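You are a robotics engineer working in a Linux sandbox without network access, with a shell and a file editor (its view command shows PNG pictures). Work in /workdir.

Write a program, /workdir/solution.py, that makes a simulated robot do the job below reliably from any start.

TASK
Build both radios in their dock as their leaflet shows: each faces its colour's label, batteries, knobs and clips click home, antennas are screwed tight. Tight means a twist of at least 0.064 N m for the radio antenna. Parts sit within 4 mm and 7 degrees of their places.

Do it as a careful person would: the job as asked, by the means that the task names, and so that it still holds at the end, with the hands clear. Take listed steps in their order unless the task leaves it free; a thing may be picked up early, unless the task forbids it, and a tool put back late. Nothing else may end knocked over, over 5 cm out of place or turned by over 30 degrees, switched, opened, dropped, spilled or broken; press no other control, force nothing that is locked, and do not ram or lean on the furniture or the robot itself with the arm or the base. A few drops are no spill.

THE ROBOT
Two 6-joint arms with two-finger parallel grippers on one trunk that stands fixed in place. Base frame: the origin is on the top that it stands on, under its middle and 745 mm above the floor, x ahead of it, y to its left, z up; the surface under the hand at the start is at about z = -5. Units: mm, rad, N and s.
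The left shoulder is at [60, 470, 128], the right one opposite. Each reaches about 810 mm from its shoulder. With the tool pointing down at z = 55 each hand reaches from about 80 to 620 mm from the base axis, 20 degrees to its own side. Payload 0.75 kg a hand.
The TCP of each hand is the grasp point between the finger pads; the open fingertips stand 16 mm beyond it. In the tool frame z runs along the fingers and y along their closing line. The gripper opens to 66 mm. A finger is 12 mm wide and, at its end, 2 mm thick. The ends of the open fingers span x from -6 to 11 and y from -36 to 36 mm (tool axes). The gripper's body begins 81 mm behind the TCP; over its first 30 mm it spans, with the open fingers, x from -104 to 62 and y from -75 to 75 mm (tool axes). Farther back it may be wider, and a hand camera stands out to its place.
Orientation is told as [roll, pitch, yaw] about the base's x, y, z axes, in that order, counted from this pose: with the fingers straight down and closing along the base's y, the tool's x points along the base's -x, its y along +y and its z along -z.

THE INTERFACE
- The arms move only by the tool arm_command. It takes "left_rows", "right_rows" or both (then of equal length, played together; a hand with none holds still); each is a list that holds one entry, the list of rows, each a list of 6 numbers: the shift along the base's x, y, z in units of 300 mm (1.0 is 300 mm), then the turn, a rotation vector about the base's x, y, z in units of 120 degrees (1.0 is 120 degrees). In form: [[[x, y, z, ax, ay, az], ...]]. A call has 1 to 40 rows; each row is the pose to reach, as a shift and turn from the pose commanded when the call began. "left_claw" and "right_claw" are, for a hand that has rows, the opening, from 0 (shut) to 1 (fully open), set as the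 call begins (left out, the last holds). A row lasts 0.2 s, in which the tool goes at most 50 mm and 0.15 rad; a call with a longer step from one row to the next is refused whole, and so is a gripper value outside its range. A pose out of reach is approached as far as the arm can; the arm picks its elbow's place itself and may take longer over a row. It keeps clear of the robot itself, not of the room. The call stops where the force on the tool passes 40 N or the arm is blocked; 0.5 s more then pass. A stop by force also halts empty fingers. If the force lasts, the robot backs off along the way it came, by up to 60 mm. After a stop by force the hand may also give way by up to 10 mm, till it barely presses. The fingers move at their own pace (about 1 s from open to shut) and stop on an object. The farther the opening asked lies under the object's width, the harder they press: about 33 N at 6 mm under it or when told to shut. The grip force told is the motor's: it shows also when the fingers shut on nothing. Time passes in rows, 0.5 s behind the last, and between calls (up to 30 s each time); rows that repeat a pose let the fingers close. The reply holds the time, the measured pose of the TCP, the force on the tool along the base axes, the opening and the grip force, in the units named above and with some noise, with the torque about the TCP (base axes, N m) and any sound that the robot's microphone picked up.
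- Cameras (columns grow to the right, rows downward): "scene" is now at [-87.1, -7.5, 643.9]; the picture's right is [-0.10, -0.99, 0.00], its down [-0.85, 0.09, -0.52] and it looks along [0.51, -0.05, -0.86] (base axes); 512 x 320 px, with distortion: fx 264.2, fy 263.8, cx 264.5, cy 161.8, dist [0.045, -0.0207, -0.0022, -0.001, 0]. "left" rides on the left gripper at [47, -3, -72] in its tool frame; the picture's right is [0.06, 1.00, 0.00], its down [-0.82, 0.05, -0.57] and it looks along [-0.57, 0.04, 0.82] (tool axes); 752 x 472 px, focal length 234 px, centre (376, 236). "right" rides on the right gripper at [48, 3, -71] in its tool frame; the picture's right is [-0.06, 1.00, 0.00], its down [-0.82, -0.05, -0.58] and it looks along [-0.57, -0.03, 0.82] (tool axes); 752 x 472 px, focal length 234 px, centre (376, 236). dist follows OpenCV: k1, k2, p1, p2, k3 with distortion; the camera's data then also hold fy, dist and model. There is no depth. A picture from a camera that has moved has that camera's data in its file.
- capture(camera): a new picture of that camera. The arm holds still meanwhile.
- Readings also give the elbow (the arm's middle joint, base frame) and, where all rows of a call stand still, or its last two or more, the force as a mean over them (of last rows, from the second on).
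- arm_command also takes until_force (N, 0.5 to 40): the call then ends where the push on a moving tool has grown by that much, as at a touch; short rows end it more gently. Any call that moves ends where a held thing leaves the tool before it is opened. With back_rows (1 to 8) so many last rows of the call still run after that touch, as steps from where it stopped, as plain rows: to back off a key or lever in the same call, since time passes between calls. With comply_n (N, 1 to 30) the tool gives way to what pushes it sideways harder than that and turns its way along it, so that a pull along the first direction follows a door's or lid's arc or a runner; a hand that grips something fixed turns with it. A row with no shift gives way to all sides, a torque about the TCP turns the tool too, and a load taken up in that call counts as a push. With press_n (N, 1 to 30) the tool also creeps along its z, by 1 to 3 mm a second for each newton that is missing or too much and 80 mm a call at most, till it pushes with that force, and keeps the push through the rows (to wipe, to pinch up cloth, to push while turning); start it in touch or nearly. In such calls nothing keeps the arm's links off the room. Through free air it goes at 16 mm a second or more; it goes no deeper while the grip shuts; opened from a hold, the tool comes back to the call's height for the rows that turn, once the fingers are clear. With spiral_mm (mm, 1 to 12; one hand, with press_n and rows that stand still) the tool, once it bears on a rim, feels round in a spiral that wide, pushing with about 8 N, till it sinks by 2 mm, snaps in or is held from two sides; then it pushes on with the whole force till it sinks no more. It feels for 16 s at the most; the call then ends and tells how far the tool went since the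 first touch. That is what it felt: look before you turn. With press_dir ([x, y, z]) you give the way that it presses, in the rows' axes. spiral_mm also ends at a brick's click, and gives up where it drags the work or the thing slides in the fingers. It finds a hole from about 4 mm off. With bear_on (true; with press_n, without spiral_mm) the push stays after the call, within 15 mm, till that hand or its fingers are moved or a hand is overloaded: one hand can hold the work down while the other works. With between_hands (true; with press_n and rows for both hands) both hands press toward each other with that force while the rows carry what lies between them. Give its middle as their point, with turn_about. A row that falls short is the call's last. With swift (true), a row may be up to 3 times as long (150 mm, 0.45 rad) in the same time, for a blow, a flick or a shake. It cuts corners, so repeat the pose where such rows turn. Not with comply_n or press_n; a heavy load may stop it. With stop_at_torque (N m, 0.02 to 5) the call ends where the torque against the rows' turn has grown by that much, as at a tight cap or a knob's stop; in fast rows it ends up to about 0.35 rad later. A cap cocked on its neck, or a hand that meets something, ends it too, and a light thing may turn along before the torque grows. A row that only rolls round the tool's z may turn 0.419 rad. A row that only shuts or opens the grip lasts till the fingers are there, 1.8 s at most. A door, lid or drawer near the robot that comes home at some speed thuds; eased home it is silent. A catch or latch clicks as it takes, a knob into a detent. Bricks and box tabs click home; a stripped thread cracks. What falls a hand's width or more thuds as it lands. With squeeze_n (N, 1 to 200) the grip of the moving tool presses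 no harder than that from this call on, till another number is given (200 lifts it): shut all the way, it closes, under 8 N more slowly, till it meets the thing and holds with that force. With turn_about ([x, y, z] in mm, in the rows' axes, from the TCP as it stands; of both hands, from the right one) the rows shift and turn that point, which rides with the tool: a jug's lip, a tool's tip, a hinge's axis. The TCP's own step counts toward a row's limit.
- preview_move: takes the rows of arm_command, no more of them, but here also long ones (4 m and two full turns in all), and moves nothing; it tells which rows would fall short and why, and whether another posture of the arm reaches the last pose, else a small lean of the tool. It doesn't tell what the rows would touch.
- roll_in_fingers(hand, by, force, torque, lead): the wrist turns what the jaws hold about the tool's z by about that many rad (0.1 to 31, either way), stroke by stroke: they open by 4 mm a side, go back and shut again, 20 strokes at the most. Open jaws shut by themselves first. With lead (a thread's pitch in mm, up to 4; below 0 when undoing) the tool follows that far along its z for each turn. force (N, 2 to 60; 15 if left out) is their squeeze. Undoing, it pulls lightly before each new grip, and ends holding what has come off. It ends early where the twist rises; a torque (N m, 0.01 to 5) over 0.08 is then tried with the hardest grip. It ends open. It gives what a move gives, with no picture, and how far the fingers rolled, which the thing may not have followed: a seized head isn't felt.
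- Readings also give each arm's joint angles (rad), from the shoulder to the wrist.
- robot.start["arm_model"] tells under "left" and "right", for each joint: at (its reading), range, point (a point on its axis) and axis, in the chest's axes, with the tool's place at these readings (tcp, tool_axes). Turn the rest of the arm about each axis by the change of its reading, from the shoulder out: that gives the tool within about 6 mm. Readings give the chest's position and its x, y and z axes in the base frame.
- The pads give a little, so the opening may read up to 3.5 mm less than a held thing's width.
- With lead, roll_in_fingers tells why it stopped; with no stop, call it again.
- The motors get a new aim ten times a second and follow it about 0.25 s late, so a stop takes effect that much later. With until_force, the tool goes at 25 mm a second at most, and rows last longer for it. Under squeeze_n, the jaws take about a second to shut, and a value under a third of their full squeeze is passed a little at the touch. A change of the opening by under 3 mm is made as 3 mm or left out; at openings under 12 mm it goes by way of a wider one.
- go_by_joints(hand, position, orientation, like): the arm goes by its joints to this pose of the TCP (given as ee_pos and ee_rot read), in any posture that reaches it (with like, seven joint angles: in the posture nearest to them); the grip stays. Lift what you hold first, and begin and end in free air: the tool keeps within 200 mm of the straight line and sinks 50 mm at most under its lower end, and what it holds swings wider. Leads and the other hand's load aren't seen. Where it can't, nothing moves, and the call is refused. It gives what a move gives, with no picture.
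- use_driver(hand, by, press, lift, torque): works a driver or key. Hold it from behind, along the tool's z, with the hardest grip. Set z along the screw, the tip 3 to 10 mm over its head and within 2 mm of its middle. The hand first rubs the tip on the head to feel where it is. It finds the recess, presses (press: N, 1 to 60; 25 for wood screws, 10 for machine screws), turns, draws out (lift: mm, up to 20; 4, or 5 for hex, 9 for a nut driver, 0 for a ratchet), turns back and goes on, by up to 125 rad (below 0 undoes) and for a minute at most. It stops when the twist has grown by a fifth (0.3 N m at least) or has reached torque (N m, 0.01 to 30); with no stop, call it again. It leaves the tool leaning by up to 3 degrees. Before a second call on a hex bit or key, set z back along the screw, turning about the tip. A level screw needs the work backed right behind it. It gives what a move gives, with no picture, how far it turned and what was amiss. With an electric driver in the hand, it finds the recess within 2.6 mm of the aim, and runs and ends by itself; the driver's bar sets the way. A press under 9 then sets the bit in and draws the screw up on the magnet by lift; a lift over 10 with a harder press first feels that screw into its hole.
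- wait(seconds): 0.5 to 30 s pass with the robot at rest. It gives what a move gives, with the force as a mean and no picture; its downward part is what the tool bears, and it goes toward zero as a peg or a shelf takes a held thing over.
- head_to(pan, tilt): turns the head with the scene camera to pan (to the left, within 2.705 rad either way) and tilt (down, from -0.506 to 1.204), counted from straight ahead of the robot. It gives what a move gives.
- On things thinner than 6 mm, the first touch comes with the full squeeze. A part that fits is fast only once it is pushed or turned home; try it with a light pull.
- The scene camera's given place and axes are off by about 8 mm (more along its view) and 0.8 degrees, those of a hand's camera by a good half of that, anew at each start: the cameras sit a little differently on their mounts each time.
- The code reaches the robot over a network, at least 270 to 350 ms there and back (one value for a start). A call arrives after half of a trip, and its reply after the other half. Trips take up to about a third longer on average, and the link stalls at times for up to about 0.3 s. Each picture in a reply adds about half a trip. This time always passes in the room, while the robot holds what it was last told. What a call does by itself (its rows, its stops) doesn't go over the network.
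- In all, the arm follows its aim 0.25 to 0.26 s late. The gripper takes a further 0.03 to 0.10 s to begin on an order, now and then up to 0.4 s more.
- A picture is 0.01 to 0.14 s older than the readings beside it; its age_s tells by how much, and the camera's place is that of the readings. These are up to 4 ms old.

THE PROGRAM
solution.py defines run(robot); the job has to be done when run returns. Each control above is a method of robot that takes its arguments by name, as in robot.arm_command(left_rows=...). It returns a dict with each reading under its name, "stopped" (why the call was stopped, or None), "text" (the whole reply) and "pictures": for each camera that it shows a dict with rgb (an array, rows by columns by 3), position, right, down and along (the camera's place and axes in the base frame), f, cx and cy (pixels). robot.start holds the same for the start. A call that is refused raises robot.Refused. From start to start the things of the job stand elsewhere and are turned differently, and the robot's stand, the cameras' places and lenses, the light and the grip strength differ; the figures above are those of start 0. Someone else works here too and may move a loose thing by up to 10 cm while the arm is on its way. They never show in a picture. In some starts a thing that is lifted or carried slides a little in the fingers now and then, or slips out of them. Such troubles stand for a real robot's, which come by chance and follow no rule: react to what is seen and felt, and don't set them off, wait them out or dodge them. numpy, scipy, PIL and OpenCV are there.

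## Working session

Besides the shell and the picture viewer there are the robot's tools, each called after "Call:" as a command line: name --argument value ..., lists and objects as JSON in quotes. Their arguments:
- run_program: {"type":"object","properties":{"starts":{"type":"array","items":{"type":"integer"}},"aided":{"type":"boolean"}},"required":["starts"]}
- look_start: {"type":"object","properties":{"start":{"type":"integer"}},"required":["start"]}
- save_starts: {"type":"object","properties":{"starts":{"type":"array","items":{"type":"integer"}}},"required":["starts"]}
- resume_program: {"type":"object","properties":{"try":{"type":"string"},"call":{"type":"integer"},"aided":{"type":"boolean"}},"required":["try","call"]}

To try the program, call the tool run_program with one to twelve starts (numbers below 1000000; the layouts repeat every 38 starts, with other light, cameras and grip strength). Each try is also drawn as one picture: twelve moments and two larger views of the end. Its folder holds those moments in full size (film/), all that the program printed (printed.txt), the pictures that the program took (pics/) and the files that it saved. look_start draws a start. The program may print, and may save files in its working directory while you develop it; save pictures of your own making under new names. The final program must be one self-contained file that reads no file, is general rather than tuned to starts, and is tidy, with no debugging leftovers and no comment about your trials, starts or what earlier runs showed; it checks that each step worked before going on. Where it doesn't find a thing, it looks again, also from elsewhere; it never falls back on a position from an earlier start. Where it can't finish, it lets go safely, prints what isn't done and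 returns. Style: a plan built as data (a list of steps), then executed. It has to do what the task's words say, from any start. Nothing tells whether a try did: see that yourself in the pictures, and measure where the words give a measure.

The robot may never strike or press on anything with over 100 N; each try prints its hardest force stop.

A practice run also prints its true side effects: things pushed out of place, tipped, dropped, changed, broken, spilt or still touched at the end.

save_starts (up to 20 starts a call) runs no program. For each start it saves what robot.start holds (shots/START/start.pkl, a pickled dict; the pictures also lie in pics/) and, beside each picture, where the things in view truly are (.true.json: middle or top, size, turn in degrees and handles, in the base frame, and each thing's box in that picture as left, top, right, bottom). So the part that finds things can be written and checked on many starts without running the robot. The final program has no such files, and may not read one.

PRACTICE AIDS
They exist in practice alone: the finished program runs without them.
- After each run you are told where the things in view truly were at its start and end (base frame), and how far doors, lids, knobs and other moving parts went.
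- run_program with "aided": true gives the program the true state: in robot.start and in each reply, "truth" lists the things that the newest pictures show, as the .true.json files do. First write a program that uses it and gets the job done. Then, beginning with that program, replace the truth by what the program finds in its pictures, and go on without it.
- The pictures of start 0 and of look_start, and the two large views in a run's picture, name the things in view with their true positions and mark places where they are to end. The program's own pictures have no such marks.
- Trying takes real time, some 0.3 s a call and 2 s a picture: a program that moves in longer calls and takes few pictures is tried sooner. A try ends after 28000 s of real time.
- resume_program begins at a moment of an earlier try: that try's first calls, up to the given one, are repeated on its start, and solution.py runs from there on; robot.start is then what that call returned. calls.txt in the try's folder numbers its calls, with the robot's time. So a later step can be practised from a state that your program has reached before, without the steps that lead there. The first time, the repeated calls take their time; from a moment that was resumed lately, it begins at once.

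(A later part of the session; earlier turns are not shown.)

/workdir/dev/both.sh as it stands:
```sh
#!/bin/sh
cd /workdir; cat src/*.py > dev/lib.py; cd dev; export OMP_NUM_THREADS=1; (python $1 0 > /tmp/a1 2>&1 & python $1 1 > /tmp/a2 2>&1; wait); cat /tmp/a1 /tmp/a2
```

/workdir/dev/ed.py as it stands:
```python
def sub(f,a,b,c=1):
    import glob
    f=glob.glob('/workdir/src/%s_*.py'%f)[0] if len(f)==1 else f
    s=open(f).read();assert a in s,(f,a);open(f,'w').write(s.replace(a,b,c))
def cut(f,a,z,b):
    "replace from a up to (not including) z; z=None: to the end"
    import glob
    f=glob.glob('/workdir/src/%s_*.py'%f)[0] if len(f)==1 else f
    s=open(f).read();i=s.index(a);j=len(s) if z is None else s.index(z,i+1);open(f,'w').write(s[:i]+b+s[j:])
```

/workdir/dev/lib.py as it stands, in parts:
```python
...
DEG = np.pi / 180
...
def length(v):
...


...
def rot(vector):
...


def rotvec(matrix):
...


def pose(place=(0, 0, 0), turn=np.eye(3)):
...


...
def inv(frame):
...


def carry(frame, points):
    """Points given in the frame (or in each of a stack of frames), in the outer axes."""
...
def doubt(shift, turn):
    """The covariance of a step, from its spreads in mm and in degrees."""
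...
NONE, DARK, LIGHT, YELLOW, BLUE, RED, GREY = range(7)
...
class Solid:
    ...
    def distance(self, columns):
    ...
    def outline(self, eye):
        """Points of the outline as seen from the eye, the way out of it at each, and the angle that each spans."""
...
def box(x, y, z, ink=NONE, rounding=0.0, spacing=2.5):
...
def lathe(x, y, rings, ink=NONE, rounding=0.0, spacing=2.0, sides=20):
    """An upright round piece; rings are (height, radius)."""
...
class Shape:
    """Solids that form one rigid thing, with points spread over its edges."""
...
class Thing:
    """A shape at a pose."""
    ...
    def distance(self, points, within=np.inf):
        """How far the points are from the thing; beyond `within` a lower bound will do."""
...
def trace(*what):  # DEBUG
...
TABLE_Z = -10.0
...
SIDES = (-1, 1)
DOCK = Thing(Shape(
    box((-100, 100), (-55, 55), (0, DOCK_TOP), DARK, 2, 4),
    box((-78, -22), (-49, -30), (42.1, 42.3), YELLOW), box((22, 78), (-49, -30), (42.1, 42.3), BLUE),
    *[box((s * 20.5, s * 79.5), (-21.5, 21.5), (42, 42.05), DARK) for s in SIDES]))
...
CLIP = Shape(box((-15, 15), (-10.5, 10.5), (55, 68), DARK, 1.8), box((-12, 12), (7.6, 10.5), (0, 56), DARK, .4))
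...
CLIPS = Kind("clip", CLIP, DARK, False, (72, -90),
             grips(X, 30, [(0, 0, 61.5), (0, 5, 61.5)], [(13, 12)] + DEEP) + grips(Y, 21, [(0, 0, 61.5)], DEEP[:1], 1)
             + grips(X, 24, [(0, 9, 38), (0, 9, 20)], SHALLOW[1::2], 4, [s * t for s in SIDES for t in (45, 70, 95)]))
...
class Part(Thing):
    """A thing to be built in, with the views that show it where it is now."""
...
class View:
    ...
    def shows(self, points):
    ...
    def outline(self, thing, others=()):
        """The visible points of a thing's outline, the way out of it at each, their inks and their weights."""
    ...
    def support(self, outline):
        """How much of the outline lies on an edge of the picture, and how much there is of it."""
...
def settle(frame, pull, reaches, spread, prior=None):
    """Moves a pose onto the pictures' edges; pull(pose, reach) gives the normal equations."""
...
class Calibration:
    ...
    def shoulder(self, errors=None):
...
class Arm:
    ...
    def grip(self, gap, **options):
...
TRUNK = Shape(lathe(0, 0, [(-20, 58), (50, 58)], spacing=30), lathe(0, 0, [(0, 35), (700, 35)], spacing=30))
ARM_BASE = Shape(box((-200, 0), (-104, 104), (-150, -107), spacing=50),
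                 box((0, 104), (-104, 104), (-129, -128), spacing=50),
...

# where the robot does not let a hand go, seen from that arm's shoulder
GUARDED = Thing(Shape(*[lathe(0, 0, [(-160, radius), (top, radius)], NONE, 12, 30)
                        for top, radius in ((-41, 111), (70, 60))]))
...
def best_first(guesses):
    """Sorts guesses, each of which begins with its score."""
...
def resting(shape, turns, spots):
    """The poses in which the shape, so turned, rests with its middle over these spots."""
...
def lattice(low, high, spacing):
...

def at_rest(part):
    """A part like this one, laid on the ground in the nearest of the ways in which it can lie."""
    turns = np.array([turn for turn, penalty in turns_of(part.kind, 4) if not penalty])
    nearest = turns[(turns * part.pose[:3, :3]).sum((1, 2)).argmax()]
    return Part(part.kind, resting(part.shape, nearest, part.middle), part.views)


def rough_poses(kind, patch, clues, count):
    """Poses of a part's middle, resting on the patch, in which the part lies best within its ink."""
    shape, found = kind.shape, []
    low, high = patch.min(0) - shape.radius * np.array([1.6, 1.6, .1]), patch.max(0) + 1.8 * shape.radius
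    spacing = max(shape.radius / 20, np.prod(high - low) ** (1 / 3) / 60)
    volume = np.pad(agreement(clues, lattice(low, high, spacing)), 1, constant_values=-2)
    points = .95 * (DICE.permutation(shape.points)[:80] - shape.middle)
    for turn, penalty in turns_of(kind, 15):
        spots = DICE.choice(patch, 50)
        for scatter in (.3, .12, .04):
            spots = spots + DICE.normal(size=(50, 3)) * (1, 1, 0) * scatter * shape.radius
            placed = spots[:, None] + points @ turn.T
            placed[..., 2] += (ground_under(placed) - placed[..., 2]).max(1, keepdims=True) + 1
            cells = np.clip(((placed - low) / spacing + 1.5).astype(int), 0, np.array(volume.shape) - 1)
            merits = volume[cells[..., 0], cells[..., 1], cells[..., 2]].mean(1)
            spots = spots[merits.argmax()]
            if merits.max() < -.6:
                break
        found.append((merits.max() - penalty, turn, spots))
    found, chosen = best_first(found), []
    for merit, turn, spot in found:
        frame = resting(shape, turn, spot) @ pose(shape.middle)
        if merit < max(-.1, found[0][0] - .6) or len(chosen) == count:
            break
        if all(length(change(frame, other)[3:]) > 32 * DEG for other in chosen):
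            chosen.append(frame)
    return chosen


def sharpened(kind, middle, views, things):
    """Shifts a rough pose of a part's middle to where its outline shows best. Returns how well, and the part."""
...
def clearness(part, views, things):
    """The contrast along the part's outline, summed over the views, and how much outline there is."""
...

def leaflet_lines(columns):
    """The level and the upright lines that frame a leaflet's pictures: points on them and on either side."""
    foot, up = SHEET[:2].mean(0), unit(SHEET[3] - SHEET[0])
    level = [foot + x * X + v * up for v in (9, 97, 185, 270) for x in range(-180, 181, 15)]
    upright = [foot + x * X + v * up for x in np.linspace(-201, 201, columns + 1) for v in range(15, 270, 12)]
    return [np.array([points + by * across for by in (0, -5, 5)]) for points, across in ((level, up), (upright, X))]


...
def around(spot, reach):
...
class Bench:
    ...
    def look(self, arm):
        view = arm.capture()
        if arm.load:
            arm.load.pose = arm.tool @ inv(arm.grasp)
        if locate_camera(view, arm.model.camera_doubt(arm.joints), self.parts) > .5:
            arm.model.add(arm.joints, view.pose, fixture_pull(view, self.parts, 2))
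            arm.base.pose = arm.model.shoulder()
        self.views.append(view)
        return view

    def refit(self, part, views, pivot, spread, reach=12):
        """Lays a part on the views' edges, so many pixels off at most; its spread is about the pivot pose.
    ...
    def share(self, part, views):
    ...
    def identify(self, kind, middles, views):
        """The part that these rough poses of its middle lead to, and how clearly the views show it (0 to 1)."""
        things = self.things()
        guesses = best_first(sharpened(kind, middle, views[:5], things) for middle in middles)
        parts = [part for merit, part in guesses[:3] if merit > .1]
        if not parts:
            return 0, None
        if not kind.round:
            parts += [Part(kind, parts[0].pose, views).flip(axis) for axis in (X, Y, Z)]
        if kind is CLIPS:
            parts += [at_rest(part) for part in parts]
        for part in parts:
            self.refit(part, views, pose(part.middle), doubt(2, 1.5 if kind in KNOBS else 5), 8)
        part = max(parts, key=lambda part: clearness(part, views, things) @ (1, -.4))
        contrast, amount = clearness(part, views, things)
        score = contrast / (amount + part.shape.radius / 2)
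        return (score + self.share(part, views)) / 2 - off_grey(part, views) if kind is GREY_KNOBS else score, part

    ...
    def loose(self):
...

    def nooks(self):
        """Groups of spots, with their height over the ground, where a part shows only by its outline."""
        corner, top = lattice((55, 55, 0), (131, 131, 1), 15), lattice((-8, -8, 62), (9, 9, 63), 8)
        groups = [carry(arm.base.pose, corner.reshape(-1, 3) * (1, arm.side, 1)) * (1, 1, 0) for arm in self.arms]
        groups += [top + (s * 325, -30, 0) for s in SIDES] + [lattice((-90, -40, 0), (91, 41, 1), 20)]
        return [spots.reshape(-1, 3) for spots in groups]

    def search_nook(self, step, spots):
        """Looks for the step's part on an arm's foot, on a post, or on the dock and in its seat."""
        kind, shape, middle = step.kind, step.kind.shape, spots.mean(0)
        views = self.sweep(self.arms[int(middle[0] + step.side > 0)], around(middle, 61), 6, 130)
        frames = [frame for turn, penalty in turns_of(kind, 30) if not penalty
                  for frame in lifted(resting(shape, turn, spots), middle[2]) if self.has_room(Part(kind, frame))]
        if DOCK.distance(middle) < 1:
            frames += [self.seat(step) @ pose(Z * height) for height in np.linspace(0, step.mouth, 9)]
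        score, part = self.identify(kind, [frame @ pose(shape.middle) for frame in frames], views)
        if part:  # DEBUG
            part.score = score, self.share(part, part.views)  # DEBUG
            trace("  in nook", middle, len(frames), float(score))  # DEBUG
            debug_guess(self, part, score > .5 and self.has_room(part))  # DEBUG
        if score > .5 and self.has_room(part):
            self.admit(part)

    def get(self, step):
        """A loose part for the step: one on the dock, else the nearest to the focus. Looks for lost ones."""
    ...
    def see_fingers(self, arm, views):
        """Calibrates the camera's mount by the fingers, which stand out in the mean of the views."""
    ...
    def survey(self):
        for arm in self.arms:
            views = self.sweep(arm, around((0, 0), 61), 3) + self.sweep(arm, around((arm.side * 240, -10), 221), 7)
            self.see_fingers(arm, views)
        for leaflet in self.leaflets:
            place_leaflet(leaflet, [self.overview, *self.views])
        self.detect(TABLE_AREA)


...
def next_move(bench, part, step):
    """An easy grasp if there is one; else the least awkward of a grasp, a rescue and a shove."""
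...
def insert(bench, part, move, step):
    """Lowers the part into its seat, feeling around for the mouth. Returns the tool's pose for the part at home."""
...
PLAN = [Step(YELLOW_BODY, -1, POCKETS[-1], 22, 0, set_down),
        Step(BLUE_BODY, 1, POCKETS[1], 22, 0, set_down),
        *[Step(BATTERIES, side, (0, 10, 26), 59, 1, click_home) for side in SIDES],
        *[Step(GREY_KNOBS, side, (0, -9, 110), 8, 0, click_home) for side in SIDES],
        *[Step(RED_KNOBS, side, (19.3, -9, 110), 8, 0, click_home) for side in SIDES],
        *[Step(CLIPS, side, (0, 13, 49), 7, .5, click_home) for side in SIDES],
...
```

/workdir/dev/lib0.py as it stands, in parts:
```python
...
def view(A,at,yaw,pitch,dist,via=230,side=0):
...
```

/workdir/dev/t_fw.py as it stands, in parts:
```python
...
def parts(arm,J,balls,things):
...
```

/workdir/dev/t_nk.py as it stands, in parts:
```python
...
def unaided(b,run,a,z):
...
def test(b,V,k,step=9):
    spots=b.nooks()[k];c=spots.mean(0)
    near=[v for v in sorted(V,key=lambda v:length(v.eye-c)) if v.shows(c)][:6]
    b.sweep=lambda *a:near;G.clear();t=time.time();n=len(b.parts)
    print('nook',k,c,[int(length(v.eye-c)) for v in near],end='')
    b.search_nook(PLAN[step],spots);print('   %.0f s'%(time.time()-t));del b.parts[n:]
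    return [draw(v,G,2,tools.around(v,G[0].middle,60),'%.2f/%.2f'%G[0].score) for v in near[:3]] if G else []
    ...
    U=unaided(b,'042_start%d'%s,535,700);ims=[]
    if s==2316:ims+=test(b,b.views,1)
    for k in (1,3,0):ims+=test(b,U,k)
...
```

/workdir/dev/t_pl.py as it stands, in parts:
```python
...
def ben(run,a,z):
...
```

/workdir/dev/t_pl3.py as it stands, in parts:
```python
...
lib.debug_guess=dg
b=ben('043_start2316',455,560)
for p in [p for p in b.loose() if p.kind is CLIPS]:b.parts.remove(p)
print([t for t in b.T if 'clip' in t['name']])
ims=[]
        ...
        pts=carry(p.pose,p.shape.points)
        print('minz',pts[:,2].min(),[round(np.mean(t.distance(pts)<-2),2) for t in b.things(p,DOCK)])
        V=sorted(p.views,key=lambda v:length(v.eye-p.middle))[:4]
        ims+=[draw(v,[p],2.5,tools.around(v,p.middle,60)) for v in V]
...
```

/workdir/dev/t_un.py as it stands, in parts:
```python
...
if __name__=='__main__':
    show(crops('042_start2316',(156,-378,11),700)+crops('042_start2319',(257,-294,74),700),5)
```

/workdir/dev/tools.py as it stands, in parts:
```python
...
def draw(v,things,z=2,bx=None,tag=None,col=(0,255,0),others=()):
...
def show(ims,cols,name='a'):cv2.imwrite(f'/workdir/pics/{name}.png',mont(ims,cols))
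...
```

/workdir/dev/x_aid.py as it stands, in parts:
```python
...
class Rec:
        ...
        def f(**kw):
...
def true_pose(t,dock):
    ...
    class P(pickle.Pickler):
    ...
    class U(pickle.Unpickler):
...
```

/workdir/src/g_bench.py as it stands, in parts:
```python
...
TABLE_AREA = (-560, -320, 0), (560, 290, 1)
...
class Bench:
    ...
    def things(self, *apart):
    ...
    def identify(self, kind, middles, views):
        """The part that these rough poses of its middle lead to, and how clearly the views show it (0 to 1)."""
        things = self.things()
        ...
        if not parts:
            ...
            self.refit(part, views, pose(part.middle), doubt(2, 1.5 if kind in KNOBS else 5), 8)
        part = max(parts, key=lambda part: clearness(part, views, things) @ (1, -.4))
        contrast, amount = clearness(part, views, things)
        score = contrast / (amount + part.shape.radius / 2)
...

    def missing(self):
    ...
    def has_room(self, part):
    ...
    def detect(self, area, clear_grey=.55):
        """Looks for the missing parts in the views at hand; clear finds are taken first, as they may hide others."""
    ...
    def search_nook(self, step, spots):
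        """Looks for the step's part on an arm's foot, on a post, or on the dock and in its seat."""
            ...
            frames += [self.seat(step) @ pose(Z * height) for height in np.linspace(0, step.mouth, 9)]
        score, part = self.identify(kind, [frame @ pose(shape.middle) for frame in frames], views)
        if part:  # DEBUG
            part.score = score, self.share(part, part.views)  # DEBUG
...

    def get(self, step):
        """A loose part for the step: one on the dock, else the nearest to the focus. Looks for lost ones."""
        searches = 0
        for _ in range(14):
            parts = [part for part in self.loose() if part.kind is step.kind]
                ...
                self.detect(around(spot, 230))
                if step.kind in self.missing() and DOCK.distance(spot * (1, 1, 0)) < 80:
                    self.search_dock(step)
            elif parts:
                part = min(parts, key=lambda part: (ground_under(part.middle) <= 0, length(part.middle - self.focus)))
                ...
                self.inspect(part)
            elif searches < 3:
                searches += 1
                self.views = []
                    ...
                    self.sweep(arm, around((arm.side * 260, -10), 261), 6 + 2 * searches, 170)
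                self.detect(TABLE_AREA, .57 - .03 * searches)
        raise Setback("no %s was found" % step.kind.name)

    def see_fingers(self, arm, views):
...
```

View /workdir/pics/a.png

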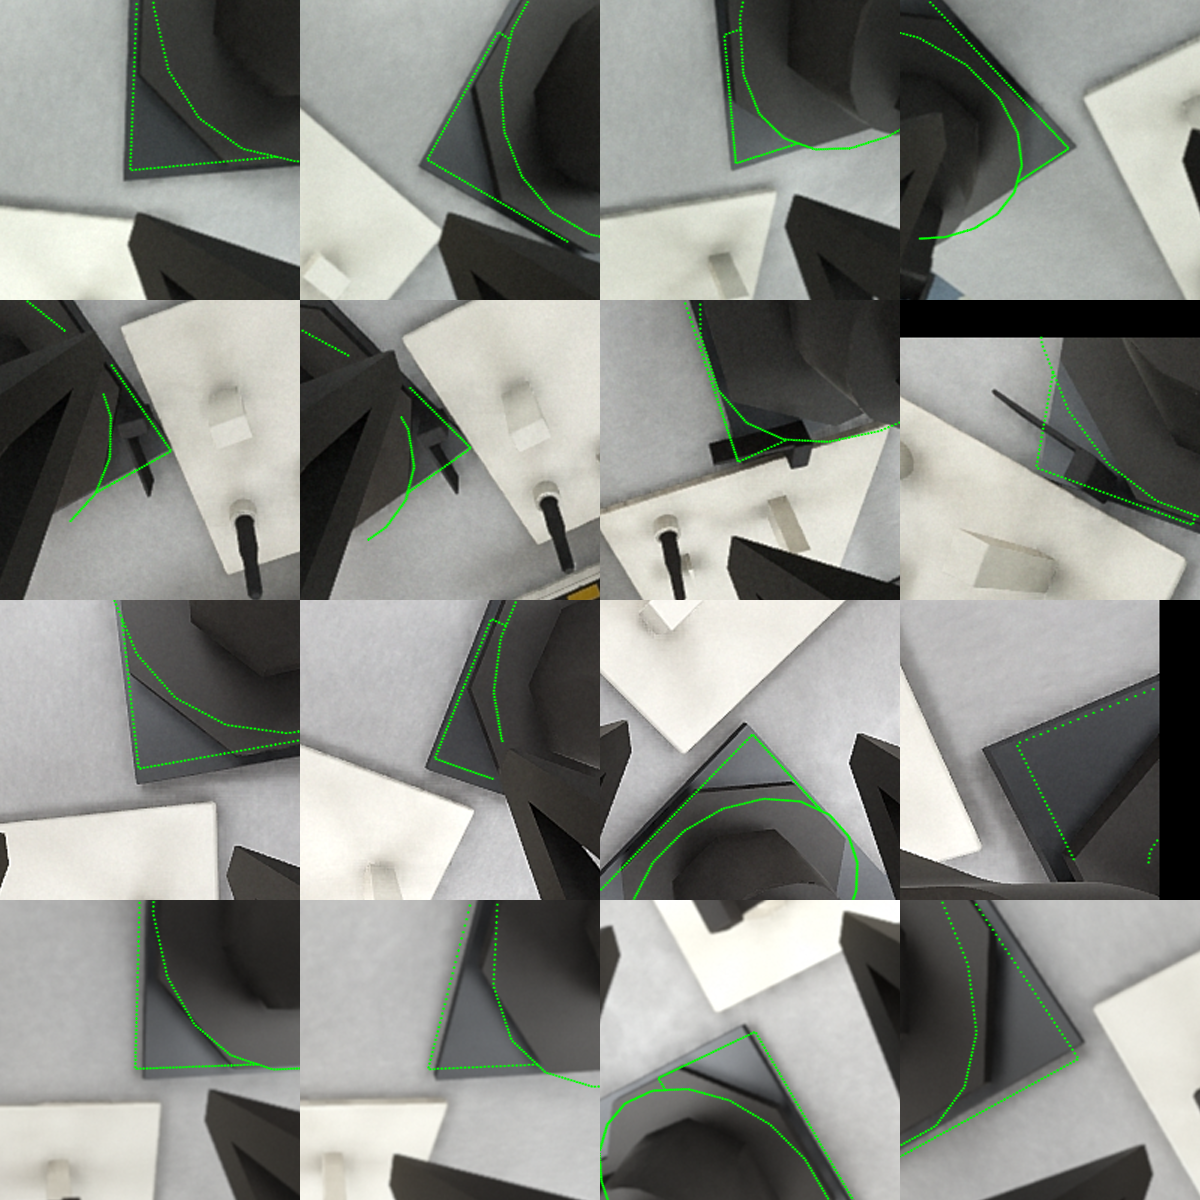

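```bash
cd /workdir && python - <<'E'
import sys;sys.path.insert(0,'dev')
from ed import *
cut('e','ARM_BASE = Shape(','\n# where the robot does','''ARM_BASE = Shape(box((-200, 0), (-107, 107), (-150, -107), spacing=50),
                 box((0, 107), (-107, 107), (-129, -128), spacing=50),
                 *[box(x, y, (-150, -126), DARK, spacing=50)
                   for x, y in (((104, 110), (-110, 110)), ((0, 110), (104, 110)), ((0, 110), (-110, -104)))],
                 lathe(0, 0, [(-128, 112), (-115, 112), (-98, 90)], DARK, spacing=30, sides=8),
                 *[lathe(0, 0, [(-128, radius), (top, radius)], spacing=30) for top, radius in ((-47, 78), (50, 58))])
''')
sub('f','''def leaflet_lines(''','''def place_base(base, views):
    """Moves an arm's base to where the views show the edges of its plate."""
    level = pose(base.pose[:3, 3], rot(Z * rotvec(base.pose[:3, :3])))
    plate = Thing(Shape(box((0, 107), (-107, 107), (min(TABLE_Z - level[2, 3], -129), -128), DARK, 0, 4)))

    def pull(frame, reach):
        plate.pose = frame
        return sum(view.pull(view.outline(plate), frame[:3, 3], reach) for view in views)

    base.pose = settle(level, pull, (14, 10, 7, 5, 3, 2), doubt((6, 6, 2), (.01, .01, .6)))


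def leaflet_lines(''')
sub('g','''            arm.base.pose = arm.model.shoulder()
''','')
sub('g','''            self.see_fingers(arm, views)
''','''            self.see_fingers(arm, views)
            arm.base.pose = arm.model.shoulder()
            place_base(arm.base, views)
''')
E
cat > dev/t_nk3.py <<'E'
from t_nk import *
runs=[f[11:-4] for f in sorted(glob.glob('/tmp/bench_0*'))][int(sys.argv[1])::2];ims=[]
for run in runs:
    b=get(run);o=[]
    for a in b.arms:
        S=inv(b.D)@a.shoulder;k=(107,107*a.side,-128);a.base.pose=a.model.shoulder();e0=carry(a.base.pose,k)-carry(S,k)
        place_base(a.base,[v for v in b.views if v.arm is a]);o+=[e0.round(),(carry(a.base.pose,k)-carry(S,k)).round()]
    print(run[4:],*[x.astype(int) for x in o],flush=True)
E
sh dev/both.sh t_nk3.py 2>&1 | tail -42
```

```text
start0 [ 3  0 -2] [ 0  0 -1] [ 3 -4 -1] [0 1 0]
start2 [2 0 0] [ 0  1 -1] [0 7 3] [0 0 2]
start4 [ 1 -1  2] [ 0 -1  2] [-4 -3 -2] [-2  0 -2]
start7 [  1 -16  -2] [ -1 -13  -1] [ 4  3 -1] [-1  2 -2]
start13 [2 1 1] [-1  0  1] [-1  3 -1] [-1  0 -1]
start16 [-4 -2  2] [0 1 2] [-1  7  1] [0 1 3]
start26 [ 2 -6  0] [0 1 3] [-1  3  2] [0 0 4]
start34 [-1 -5 -1] [-1  1 -1] [4 2 2] [0 2 1]
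start10 [-4 -1 -1] [0 1 2] [-2 -2  2] [0 1 1]
start12 [-5  2  0] [0 1 2] [-1 -8 -1] [ 0 -2  0]
start17 [ 3 -3  1] [0 0 3] [ 1 -1 -2] [0 1 0]
start19 [3 9 2] [-1  0  1] [6 9 0] [-1  1  0]
start13 [ 2 -1  0] [-1  0  1] [0 3 0] [0 0 1]
start17 [ 3 -4  0] [0 0 2] [ 0 -1  1] [0 1 2]
start21 [-3  6  0] [ 0  0 -1] [-4 -5 -2] [-1  0 -1]
start26 [ 2 -5  1] [0 0 3] [-1  3  0] [-1  1  1]
start36 [ 0 -3  0] [ 0  1 -1] [-1  6  1] [-1  1  1]
start25 [-1  7  3] [-1  1  1] [ -6 -12  -2] [-2 -5  4]
start62 [-1  4  0] [ 0  1 -2] [2 3 3] [0 0 2]
start48 [-3 -2 -2] [0 1 4] [-4 -1 -1] [-1  0 -1]
start1 [ 1 -7  2] [-1 -1  0] [ 5 10 -1] [ 1  1 -1]
start3 [-5  5  2] [-1  3  5] [1 8 1] [0 0 1]
start6 [-5  9  2] [-1  1  4] [-2 -2 -2] [-1  1 -1]
start8 [-5  3  3] [0 0 2] [ 0 -3  2] [0 0 3]
start15 [-7  4  0] [0 1 0] [ 1 -5 -2] [0 0 1]
start20 [-6  1  3] [-1  2  3] [ -3 -10   0] [-1  1  2]
start29 [ -1 -11  -1] [ 2 -8 -1] [-1  1  0] [-1  2  0]
start36 [-1 -3 -1] [ 0  2 -3] [0 6 1] [-1  1  3]
start11 [-1  5  0] [ 0  2 -1] [ 0 -2  0] [-1  0 -1]
start14 [-4 -4 -1] [ 0  2 -2] [ 3  0 -1] [-1  1 -2]
start18 [-1 -7  0] [0 1 1] [5 3 2] [0 0 5]
start9 [ 2 -4  1] [ 0 -1  0] [-3  1  1] [-1  0  0]
start16 [-5 -3  3] [0 1 2] [-1  8  3] [0 0 3]
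start18 [-1 -7 -1] [0 1 0] [5 3 1] [1 0 3]
start22 [ 0 -6 -1] [ 0  1 -1] [8 6 1] [0 1 1]
start29 [ -1 -11  -1] [ 2 -7 -2] [-1  0  0] [0 1 0]
start30 [-1 -4 -1] [ 1  0 -1] [-1  1 -2] [ 0  1 -3]
start39 [ 2 -7 -1] [1 0 0] [ 5 11  0] [0 2 1]
start46 [-5  2  3] [0 0 2] [-1 -3  3] [0 0 4]
```

```bash
cd /workdir && python - <<'E'
import sys;sys.path.insert(0,'dev')
from ed import *
sub('f','''    base.pose = settle(level, pull, (14, 10, 7, 5, 3, 2), doubt((6, 6, 2), (.01, .01, .6)))
''','''    base.pose = settle(level, pull, (24, 18, 14, 10, 7, 5, 3, 2), doubt((9, 9, 1), (.01, .01, .6)))
''')
sub('dev/t_nk3.py',"print(run[4:],*[x.astype(int) for x in o],flush=True)","print(run[9:],*['%d,%d,%d'%tuple(x) for x in o[1::2]],end=' | ',flush=True)")
E
sh dev/both.sh t_nk3.py 2>&1 | tail -42
```

```text
0 0,0,-1 0,1,0 | 2 0,1,-1 0,0,2 | 4 0,-1,2 -1,0,-2 | 7 1,-1,0 -1,2,-2 | 13 -1,0,1 -1,0,-1 | 16 0,1,2 0,1,2 | 26 -3,1,2 0,0,4 | 34 -1,1,-1 0,2,1 | 10 0,1,1 0,1,1 | 12 -1,1,2 0,1,0 | 17 0,0,2 0,1,0 | 19 -1,0,1 -1,1,-1 | 13 -1,0,1 0,0,1 | 17 0,0,2 0,1,2 | 21 0,0,-1 -1,0,-1 | 26 0,0,3 -1,1,0 | 36 0,2,-1 -1,1,1 | 25 0,1,2 0,0,2 | 62 0,1,-2 0,0,2 | 48 0,0,2 -1,0,-1 | 1 -1,-1,1 1,1,-1 | 3 -1,2,4 0,0,1 | 6 -1,1,4 0,1,-1 | 8 0,0,2 0,0,3 | 15 0,1,-1 0,0,0 | 20 -1,2,3 -1,0,2 | 29 0,1,-1 -1,2,0 | 36 0,2,-3 -1,1,3 | 11 0,2,-1 -1,0,-1 | 14 0,2,-2 -1,1,-2 | 18 0,0,1 0,0,4 | 9 0,-1,0 -1,0,0 | 16 0,1,2 0,0,3 | 18 0,1,0 1,0,2 | 22 0,1,-1 0,0,0 | 29 0,1,-2 0,1,0 | 30 1,0,-1 0,1,-2 | 39 1,0,0 0,2,1 | 46 0,0,2 0,0,4 | 
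```

```bash
cd /workdir && python - <<'E'
import sys;sys.path.insert(0,'dev')
from ed import *
sub('dev/t_nk.py',"    if s==2316:ims","    for a in b.arms:place_base(a.base,U[:40])\n    if s==2316:ims")
sub('dev/t_nk.py',"(1,3,0)","(1,0)")
E
timeout 560 sh dev/both.sh t_nk.py;  python -c "
import cv2,numpy as np
a=cv2.imread('pics/a.png');b=cv2.imread('pics/b.png');cv2.imwrite('pics/a.png',np.vstack([a,b]))"
```

```text
nook 1 [397.01 -15.39   0.  ] [241, 248, 254, 257, 279, 288]  guess clip [408.38  -1.88  -4.58] [-0.24 -0.95 -0.22] [0.59 0.82] False
   67 s
nook 1 [397.01 -15.39   0.  ] [292, 295, 300, 306, 310, 318]  guess clip [397.42 -12.03   2.32] [-0.07 -1.   -0.03] [0.62 0.8 ] True
   70 s
nook 0 [-344.47 -152.79    0.  ] [264, 266, 289, 298, 314, 322]  guess clip [-342.29 -173.41   -9.24] [ 0.07 -0.95 -0.31] [0.04 0.18] False
   65 s
nook 1 [ 412.39 -109.64    0.  ] [229, 269, 274, 275, 277, 285]  guess clip [ 453.85 -125.1    -0.07] [ 0.7   0.64 -0.32] [0.17 0.51] False
   66 s
nook 0 [-342.11 -142.57    0.  ] [258, 282, 283, 287, 287, 290]  guess clip [-340.07 -166.81    1.69] [ 0.02 -1.   -0.07] [0.01 0.1 ] False
   71 s
```

View /workdir/pics/a.png

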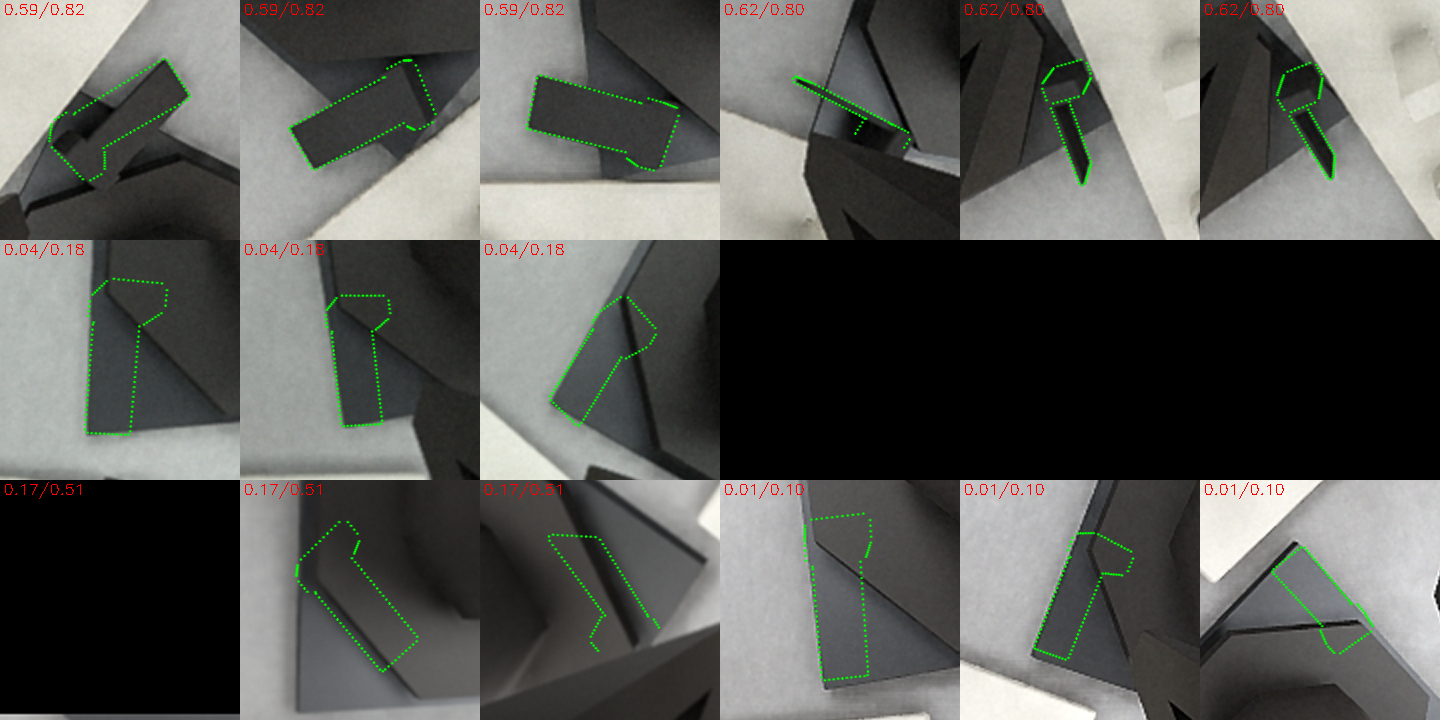

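```bash
cd /workdir && python - <<'E'
import sys;sys.path.insert(0,'dev')
from ed import *
sub('g','''        part = max(parts, key=lambda part: clearness(part, views, things) @ (1, -.4))
''','''        part = max(parts, key=lambda part: (self.has_room(part), clearness(part, views, things) @ (1, -.4)))
''')
sub('g','''        score, part = self.identify(kind, [frame @ pose(shape.middle) for frame in frames], views)
''','''        found = best_first(sharpened(kind, frame @ pose(shape.middle), views, self.things()) for frame in frames)
        score, part = self.identify(kind, [part.pose @ pose(shape.middle) for _, part in found[:150]], views)
''')
cut('g','''                if step.kind in self.missing() and DOCK.distance(spot''','''            elif parts:''','''                nooks = [spots for spots in self.nooks() if length((spots - spot)[:, :2]).min() < 90]
''')
sub('g','''        searches = 0
        for _ in range(14):''','''        searches, nooks = 0, []
        for _ in range(22):''')
sub('g','''            elif searches < 3:
''','''            elif nooks:
                self.search_nook(step, nooks.pop())
            elif searches < 3:
''')
sub('g','''                self.detect(TABLE_AREA, .57 - .03 * searches)
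''','''                self.detect(TABLE_AREA, .57 - .03 * searches)
                nooks = self.nooks() if searches == 2 else []
''')
E
sed -n '/def get/,/def see_fingers/p' src/g_bench.py; timeout 560 sh dev/both.sh t_nk.py
```

```text
    def get(self, step):
        """A loose part for the step: one on the dock, else the nearest to the focus. Looks for lost ones."""
        searches, nooks = 0, []
        for _ in range(22):
            parts = [part for part in self.loose() if part.kind is step.kind]
            if self.lost_at is not None:
                spot, self.lost_at = self.lost_at, None
                self.sweep(self.arms[int(spot[0] > 0)], around(spot, 121), 5, 150)
                self.detect(around(spot, 230))
                nooks = [spots for spots in self.nooks() if length((spots - spot)[:, :2]).min() < 90]
            elif parts:
                part = min(parts, key=lambda part: (ground_under(part.middle) <= 0, length(part.middle - self.focus)))
                if not part.doubtful:
                    return part
                self.inspect(part)
            elif nooks:
                self.search_nook(step, nooks.pop())
            elif searches < 3:
                searches += 1
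                self.views = []
                for arm in self.arms:
                    self.sweep(arm, around((arm.side * 260, -10), 261), 6 + 2 * searches, 170)
                self.detect(TABLE_AREA, .57 - .03 * searches)
                nooks = self.nooks() if searches == 2 else []
        raise Setback("no %s was found" % step.kind.name)

    def see_fingers(self, arm, views):
nook 1 [397.01 -15.39   0.  ] [241, 248, 254, 257, 279, 288]  guess clip [408.4   -1.13   0.59] [-0.25 -0.97 -0.06] [0.52 0.66] True
   86 s
nook 1 [397.01 -15.39   0.  ] [292, 295, 300, 306, 310, 318]  guess clip [397.32 -12.65   4.3 ] [-0.07 -1.    0.04] [0.6  0.82] True
   81 s
nook 0 [-344.47 -152.79    0.  ] [264, 266, 289, 298, 314, 322]  guess clip [-400.04 -185.13   -5.55] [ 0.07  0.9  -0.44] [0.02 0.02] False
   77 s
nook 1 [ 412.39 -109.64    0.  ] [229, 269, 274, 275, 277, 285]  guess clip [ 432.48 -142.95    4.23] [-0.67 -0.74  0.  ] [0.13 0.38] True
   85 s
nook 0 [-342.11 -142.57    0.  ] [258, 282, 283, 287, 287, 290]  guess clip [-365.82 -147.95   -0.03] [-1.   -0.03  0.  ] [0. 0.] True
   83 s
```

```bash
cd /workdir && python - <<'E'
import sys;sys.path.insert(0,'dev')
from ed import *
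sub('g','''            elif nooks:
                self.search_nook(step, nooks.pop())
''','')
sub('g','''            elif parts:
                part = min(''','''            elif nooks and step.kind in self.missing():
                self.search_nook(step, nooks.pop())
            elif parts:
                part = min(''')
sub('g','self.nooks()','self.nooks(step.kind)',2)
cut('g','''    def nooks(self''','''    def search_nook''','''    def nooks(self, kind):
        """Groups of spots, with their height over the ground, where such a part shows only by its outline."""
        corner, top = lattice((55, 55, 0), (131, 131, 1), 15).reshape(-1, 3), lattice((-8, -8, 62), (9, 9, 63), 8)
        feet = [carry(arm.base.pose, corner * (1, arm.side, 1)) * (1, 1, 0) for arm in self.arms if kind.ink == DARK]
        posts = [top + (s * 325, -30, 0) for s in SIDES if kind is CLIPS]
        return [spots.reshape(-1, 3) for spots in (*feet, *posts, lattice((-90, -40, 0), (91, 41, 1), 20))]

''')
sub('dev/t_nk.py','b.nooks()','b.nooks(CLIPS)')
E
cat > dev/t_nk4.py <<'E'
from t_nk import *
b=ben('043_start2316',0,0)
for p in [p for p in b.loose() if p.kind is CLIPS]:b.parts.remove(p)
U=unaided(b,'042_start2316',535,700)
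for a in b.arms:place_base(a.base,U[:40])
c=b.nooks(CLIPS)[1].mean(0);V=[v for v in sorted(b.views,key=lambda v:length(v.eye-c)) if v.shows(c)][:6]
t=[t for t in b.T if 'clip' in t['name']][1];T=Part(CLIPS,true_pose(t,b.D),V);ims=[]
def rep(n,p):print(n,p.middle,p.pose[:3,2],p.pose[:3,1],clearness(p,V,b.things()),round(b.share(p,V),2),b.has_room(p))
rep('true',T);ims+=[draw(v,[T],2,tools.around(v,T.middle,55),others=b.things()) for v in V]
b.refit(T,V,pose(T.middle),doubt(2,5),8);rep('refit',T)
s,p=b.identify(CLIPS,[T.pose@pose(CLIP.middle)]*3,V);rep('ident',p);ims+=[draw(v,[p],2,tools.around(v,T.middle,55),others=b.things()) for v in V]
ims+=[np.clip(draw(v,[],2,tools.around(v,T.middle,55))*1.9,0,255).astype(np.uint8) for v in V]
show(ims,6)
E
cat src/*.py > dev/lib.py; cd dev; python t_nk4.py
```

```text
true [409.13  -2.47  -6.5 ] [-0.21 -0.93  0.31] [0.07 0.3  0.95] [ 89.79 236.92] 0.7 True
refit [409.27  -2.09  -6.14] [-0.21 -0.93  0.3 ] [0.06 0.29 0.95] [ 90.95 236.54] 0.71 True
ident [408.57  -0.96   0.47] [-0.25 -0.97 -0.05] [ 0.01  0.05 -1.  ] [ 96.56 177.96] 0.6 True
```

View /workdir/pics/a.png

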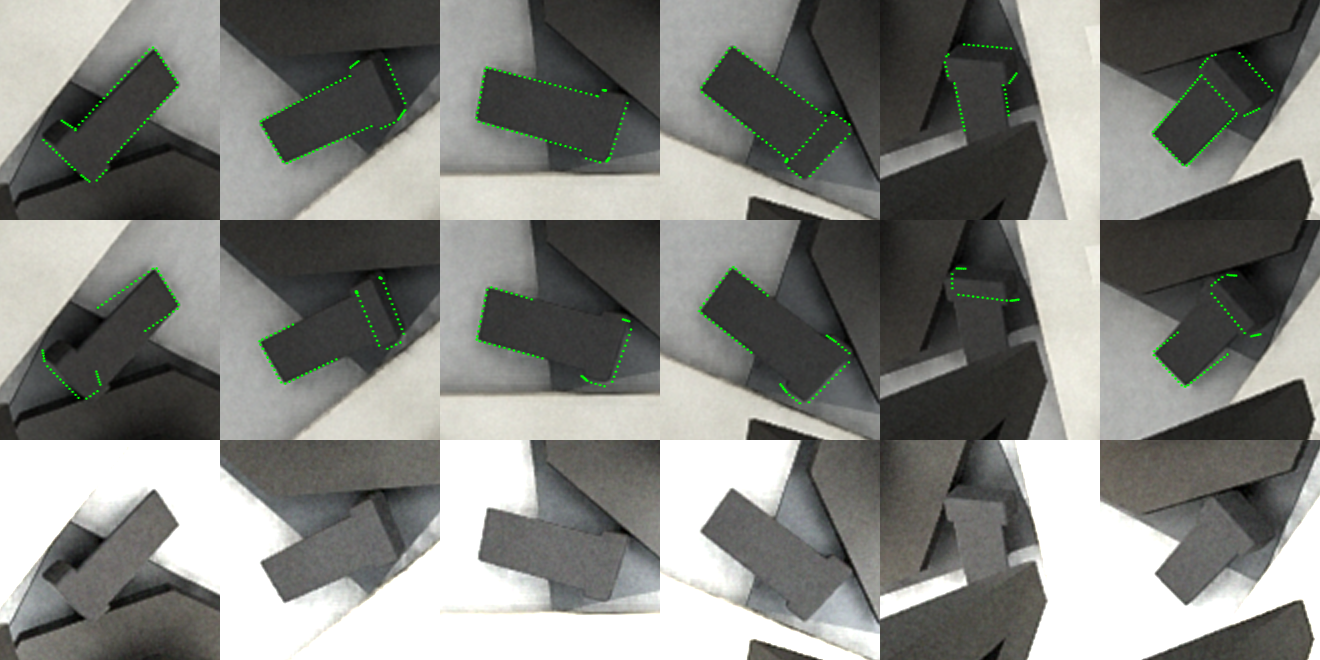

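```bash
cd /workdir && python - <<'E'
import sys;sys.path.insert(0,'dev')
from ed import *
sub('e','box((0, 107), (-107, 107), (-129, -128), spacing=50)','box((0, 107), (-107, 107), (-129, -128), DARK, spacing=50)')
import glob,re,numpy as np
S={}
for f in sorted(glob.glob('/workdir/runs/03[5-9]*/trace.txt')+glob.glob('/workdir/runs/04*/trace.txt')):
    for l in open(f):
        if '==' in l:last=l
        m=re.match(r'\s+#\d+ ([a-z ]+) ([\d.]+) moved',l)
        if m:
            k=m[1]+(' seat' if 'last' in last else ' hook' if '325' in last and ' 7)' in last else ' park');S.setdefault(k,[]).append(float(m[2]))
            if m[1]=='clip' and float(m[2])<.6:print(f.split('/')[-2],last.strip()[:70],'|',l.strip()[:150])
for k,v in sorted(S.items()):print(k,len(v),np.percentile(v,[0,1,5,20,50]).round(2))
E
cat src/*.py > dev/lib.py; (cd dev; python t_nk4.py); timeout 500 sh dev/both.sh t_nk.py
```

```text
040_start64 == clip -1 left 17.5 (-248.5 7.8 -7.1) (0.7 0.7 0.3) lean [27, 27] (26 | #548 clip 0.17 moved (-0.5 0 -0.5 0 -0.2 0) true (-247.4 7.7 39.3) err (-1.1 -1.4 -0.3) tilt 72/71
040_start64 == clip -1 left 17.5 (-248.5 7.8 -7.1) (0.7 0.7 0.3) lean [27, 27] (26 | #551 clip 0.13 moved (-1 0 -2.3 0 1.7 0) true (-315.7 5.3 38.4) err (2 0.4 2.1) tilt 74/75
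043_start2316 == clip 1 right 24.12 (278.2 22.2 -7.4) (-0.1 -0.9 0.3) lean [41, 41]  | #448 clip 0.06 moved (0.2 0 -0.4 0 0.3 0) true (288.9 31.2 41.1) err (-10.6 -6.6 -6.8) tilt 90/72
043_start2316 == clip 1 right 24.12 (278.2 22.2 -7.4) (-0.1 -0.9 0.3) lean [41, 41]  | #451 clip 0.31 moved (-9.7 0.3 14.4 -0.8 -3.8 0.3) true (388.8 16.3 41.1) err (-3 -9.2 -24.1) tilt 89/69
antenna park 5 [0.85 0.85 0.86 0.87 0.88]
antenna seat 182 [0.61 0.7  0.78 0.83 0.86]
battery park 142 [0.27 0.51 0.87 0.95 0.98]
battery seat 210 [0.39 0.45 0.88 0.94 0.99]
blue body park 13 [0.75 0.77 0.83 0.91 0.96]
blue body seat 98 [0.69 0.74 0.79 0.86 0.91]
clip hook 91 [0.89 0.89 0.93 0.96 1.  ]
clip park 65 [0.06 0.1  0.38 0.96 1.  ]
clip seat 190 [0.83 0.85 0.88 0.91 0.93]
grey knob park 168 [0.8  0.85 0.88 0.94 0.97]
grey knob seat 227 [0.76 0.81 0.85 0.92 0.96]
red knob park 41 [0.64 0.66 0.7  0.83 0.98]
red knob seat 218 [0.52 0.52 0.67 0.81 1.  ]
yellow body park 20 [0.45 0.52 0.8  0.87 0.9 ]
yellow body seat 100 [0.75 0.75 0.76 0.8  0.85]
true [409.13  -2.47  -6.5 ] [-0.21 -0.93  0.31] [0.07 0.3  0.95] [ 92.82 140.77] 0.86 True
refit [409.25  -2.    -6.15] [-0.21 -0.93  0.3 ] [0.06 0.29 0.95] [ 94.53 142.03] 0.87 True
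ident [409.3   -1.99  -7.81] [-0.23 -0.94  0.25] [0.01 0.26 0.97] [ 96.35 135.09] 0.87 True
nook 1 [397.01 -15.39   0.  ] [241, 248, 254, 257, 279, 288]  guess clip [408.42  -0.85   0.83] [-0.26 -0.97 -0.04] [0.63 0.83] True
   87 s
nook 1 [397.01 -15.39   0.  ] [292, 295, 300, 306, 310, 318]  guess clip [397.29 -12.54   4.45] [-0.07 -1.    0.04] [0.65 0.89] True
   91 s
nook 0 [-344.47 -152.79    0.  ] [264, 266, 289, 298, 314, 322]  guess clip [-369.25 -157.41   -0.04] [ 0.99  0.17 -0.  ] [0.06 0.09] True
   89 s
nook 1 [ 412.39 -109.64    0.  ] [229, 269, 274, 275, 277, 285]  guess clip [ 437.94 -163.8    -0.01] [-0.98 -0.17 -0.  ] [0.02 0.08] True
   85 s
nook 0 [-342.11 -142.57    0.  ] [258, 282, 283, 287, 287, 290]  guess clip [-381.84 -143.24   -0.03] [-1.   -0.04  0.  ] [0.01 0.04] True
   91 s
```

```bash
cd /workdir && python - <<'E'
import sys;sys.path.insert(0,'dev')
from ed import *
cut('f','def at_rest(','def rough_poses','''def laid_flat(part):
    """Parts like this one that lie along it on the ground, in each of their rests and either way round."""
    heading = np.arctan2(part.pose[0, 2], -part.pose[1, 2])
    turns = [rot(Z * (heading + half)) @ rot(X * tilt * DEG) for tilt in part.kind.rests for half in (0, np.pi)]
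    return [Part(part.kind, resting(part.shape, turn, part.middle), part.views) for turn in turns]


''')
sub('g','parts += [at_rest(part) for part in parts]','parts += laid_flat(parts[0])')
sub('dev/t_pl3.py',"print([t for t in b.T if 'clip' in t['name']])","for a in b.arms:place_base(a.base,b.views[5:41])")
sub('dev/t_pl3.py',"        print('minz',pts[:,2].min(),[round(np.mean(t.distance(pts)<-2),2) for t in b.things(p,DOCK)])\n","        if p in b.parts:m=next_move(b,p,PLAN[9]);print(m.cost,m.arm.name,m.purpose,m.end[:3,3],m.grip[1:])\n")
E
cat src/*.py > dev/lib.py; cd dev; OMP_NUM_THREADS=1 python t_pl3.py
```

```text
  guess clip [433.29  -0.24  -0.36] [-0.76  0.65 -0.01] [0.25 0.21] False
  guess clip [409.11  -3.64   0.79] [-0.21 -0.97 -0.08] [0.58 0.71] TrueTraceback (most recent call last):
  File "/workdir/dev/t_pl3.py", line 15, in <module>
    if p in b.parts:m=next_move(b,p,PLAN[9]);print(m.cost,m.arm.name,m.purpose,m.end[:3,3],m.grip[1:])
                      ~~~~~~~~~^^^^^^^^^^^^^
  File "/workdir/dev/lib.py", line 1746, in next_move
    raise Setback("there is no way to take the " + part.kind.name)
lib.Setback: there is no way to take the clip
```

View /workdir/pics/a.png

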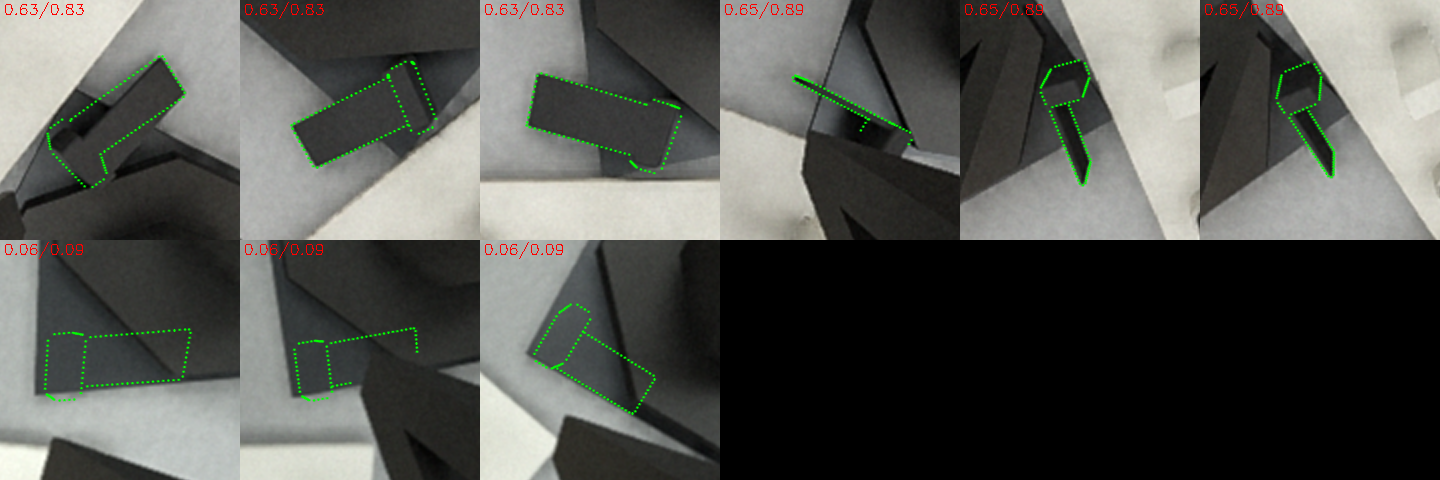

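```bash
cd /workdir/dev && cat > t_nk5.py <<'E'
from t_nk import *
b=ben('043_start2316',0,0)
for p in [p for p in b.loose() if p.kind is CLIPS]:b.parts.remove(p)
for a in b.arms:place_base(a.base,b.views[5:41])
t=[t for t in b.T if 'clip' in t['name']][1];P=true_pose(t,b.D);c=carry(P,CLIP.middle)
for W in b.views[:5],b.views[5:21],b.views[21:41]:
    V=[v for v in sorted(W,key=lambda v:length(v.eye-c)) if v.shows(c)][:6];T=Part(CLIPS,P,V);print([int(length(v.eye-c)) for v in V])
    for p in laid_flat(T):
        if p.pose[:3,2]@P[:3,2]>0:
            b.refit(p,V,pose(p.middle),doubt(2,5),8);k=clearness(p,V,b.things());print('  ',p.middle,p.pose[2,1:3],k,round(k@(1,-.4),1),round(b.share(p,V),2),b.has_room(p),sum(v.support(v.outline(p,b.things())) for v in V))
for F in P,pose((397.3,-12.5,4.4),np.array([[0,0,1],[-1,.07,0],[-.07,-1,0]]).T*[1,-1,1])@pose(-CLIP.middle):
    if np.linalg.det(F)<0:F=F@np.diag([-1,1,1,1])
    T=Part(CLIPS,F);b.parts.append(T)
    try:m=next_move(b,T,PLAN[9]);print(m.cost,m.arm.name,m.purpose,m.end[:3,3],m.grip[1:]);b.parts.remove(T)
    except Setback as s:print(s)
E
OMP_NUM_THREADS=1 python t_nk5.py
```

```text
[249, 255, 258, 290, 318]
   [409.25  -2.04  -6.28] [0.96 0.29] [60.63 97.9 ] 21.5 0.83 True [81.46 97.9 ]
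   [409.27  -1.08   0.84] [-1.   -0.05] [59.05 83.7 ] 25.6 0.74 True [61.7 83.7]
[302, 314, 347, 355, 365, 373]
   [409.09  -2.23  -6.19] [0.96 0.29] [ 73.3  106.29] 30.8 0.87 True [ 92.65 106.29]
   [409.55  -1.76   0.53] [-1.   -0.05] [70.12 90.75] 33.8 0.78 True [71.04 90.75]
[257, 305, 319, 380, 380, 388]
   [409.24  -1.94  -6.32] [0.95 0.3 ] [ 63.3  100.32] 23.2 0.82 True [ 82.22 100.32]
   [409.44  -1.19   0.4 ] [-1.   -0.04] [61.03 83.12] 27.8 0.74 True [61.61 83.12]
there is no way to take the clip
there is no way to take the clip
```

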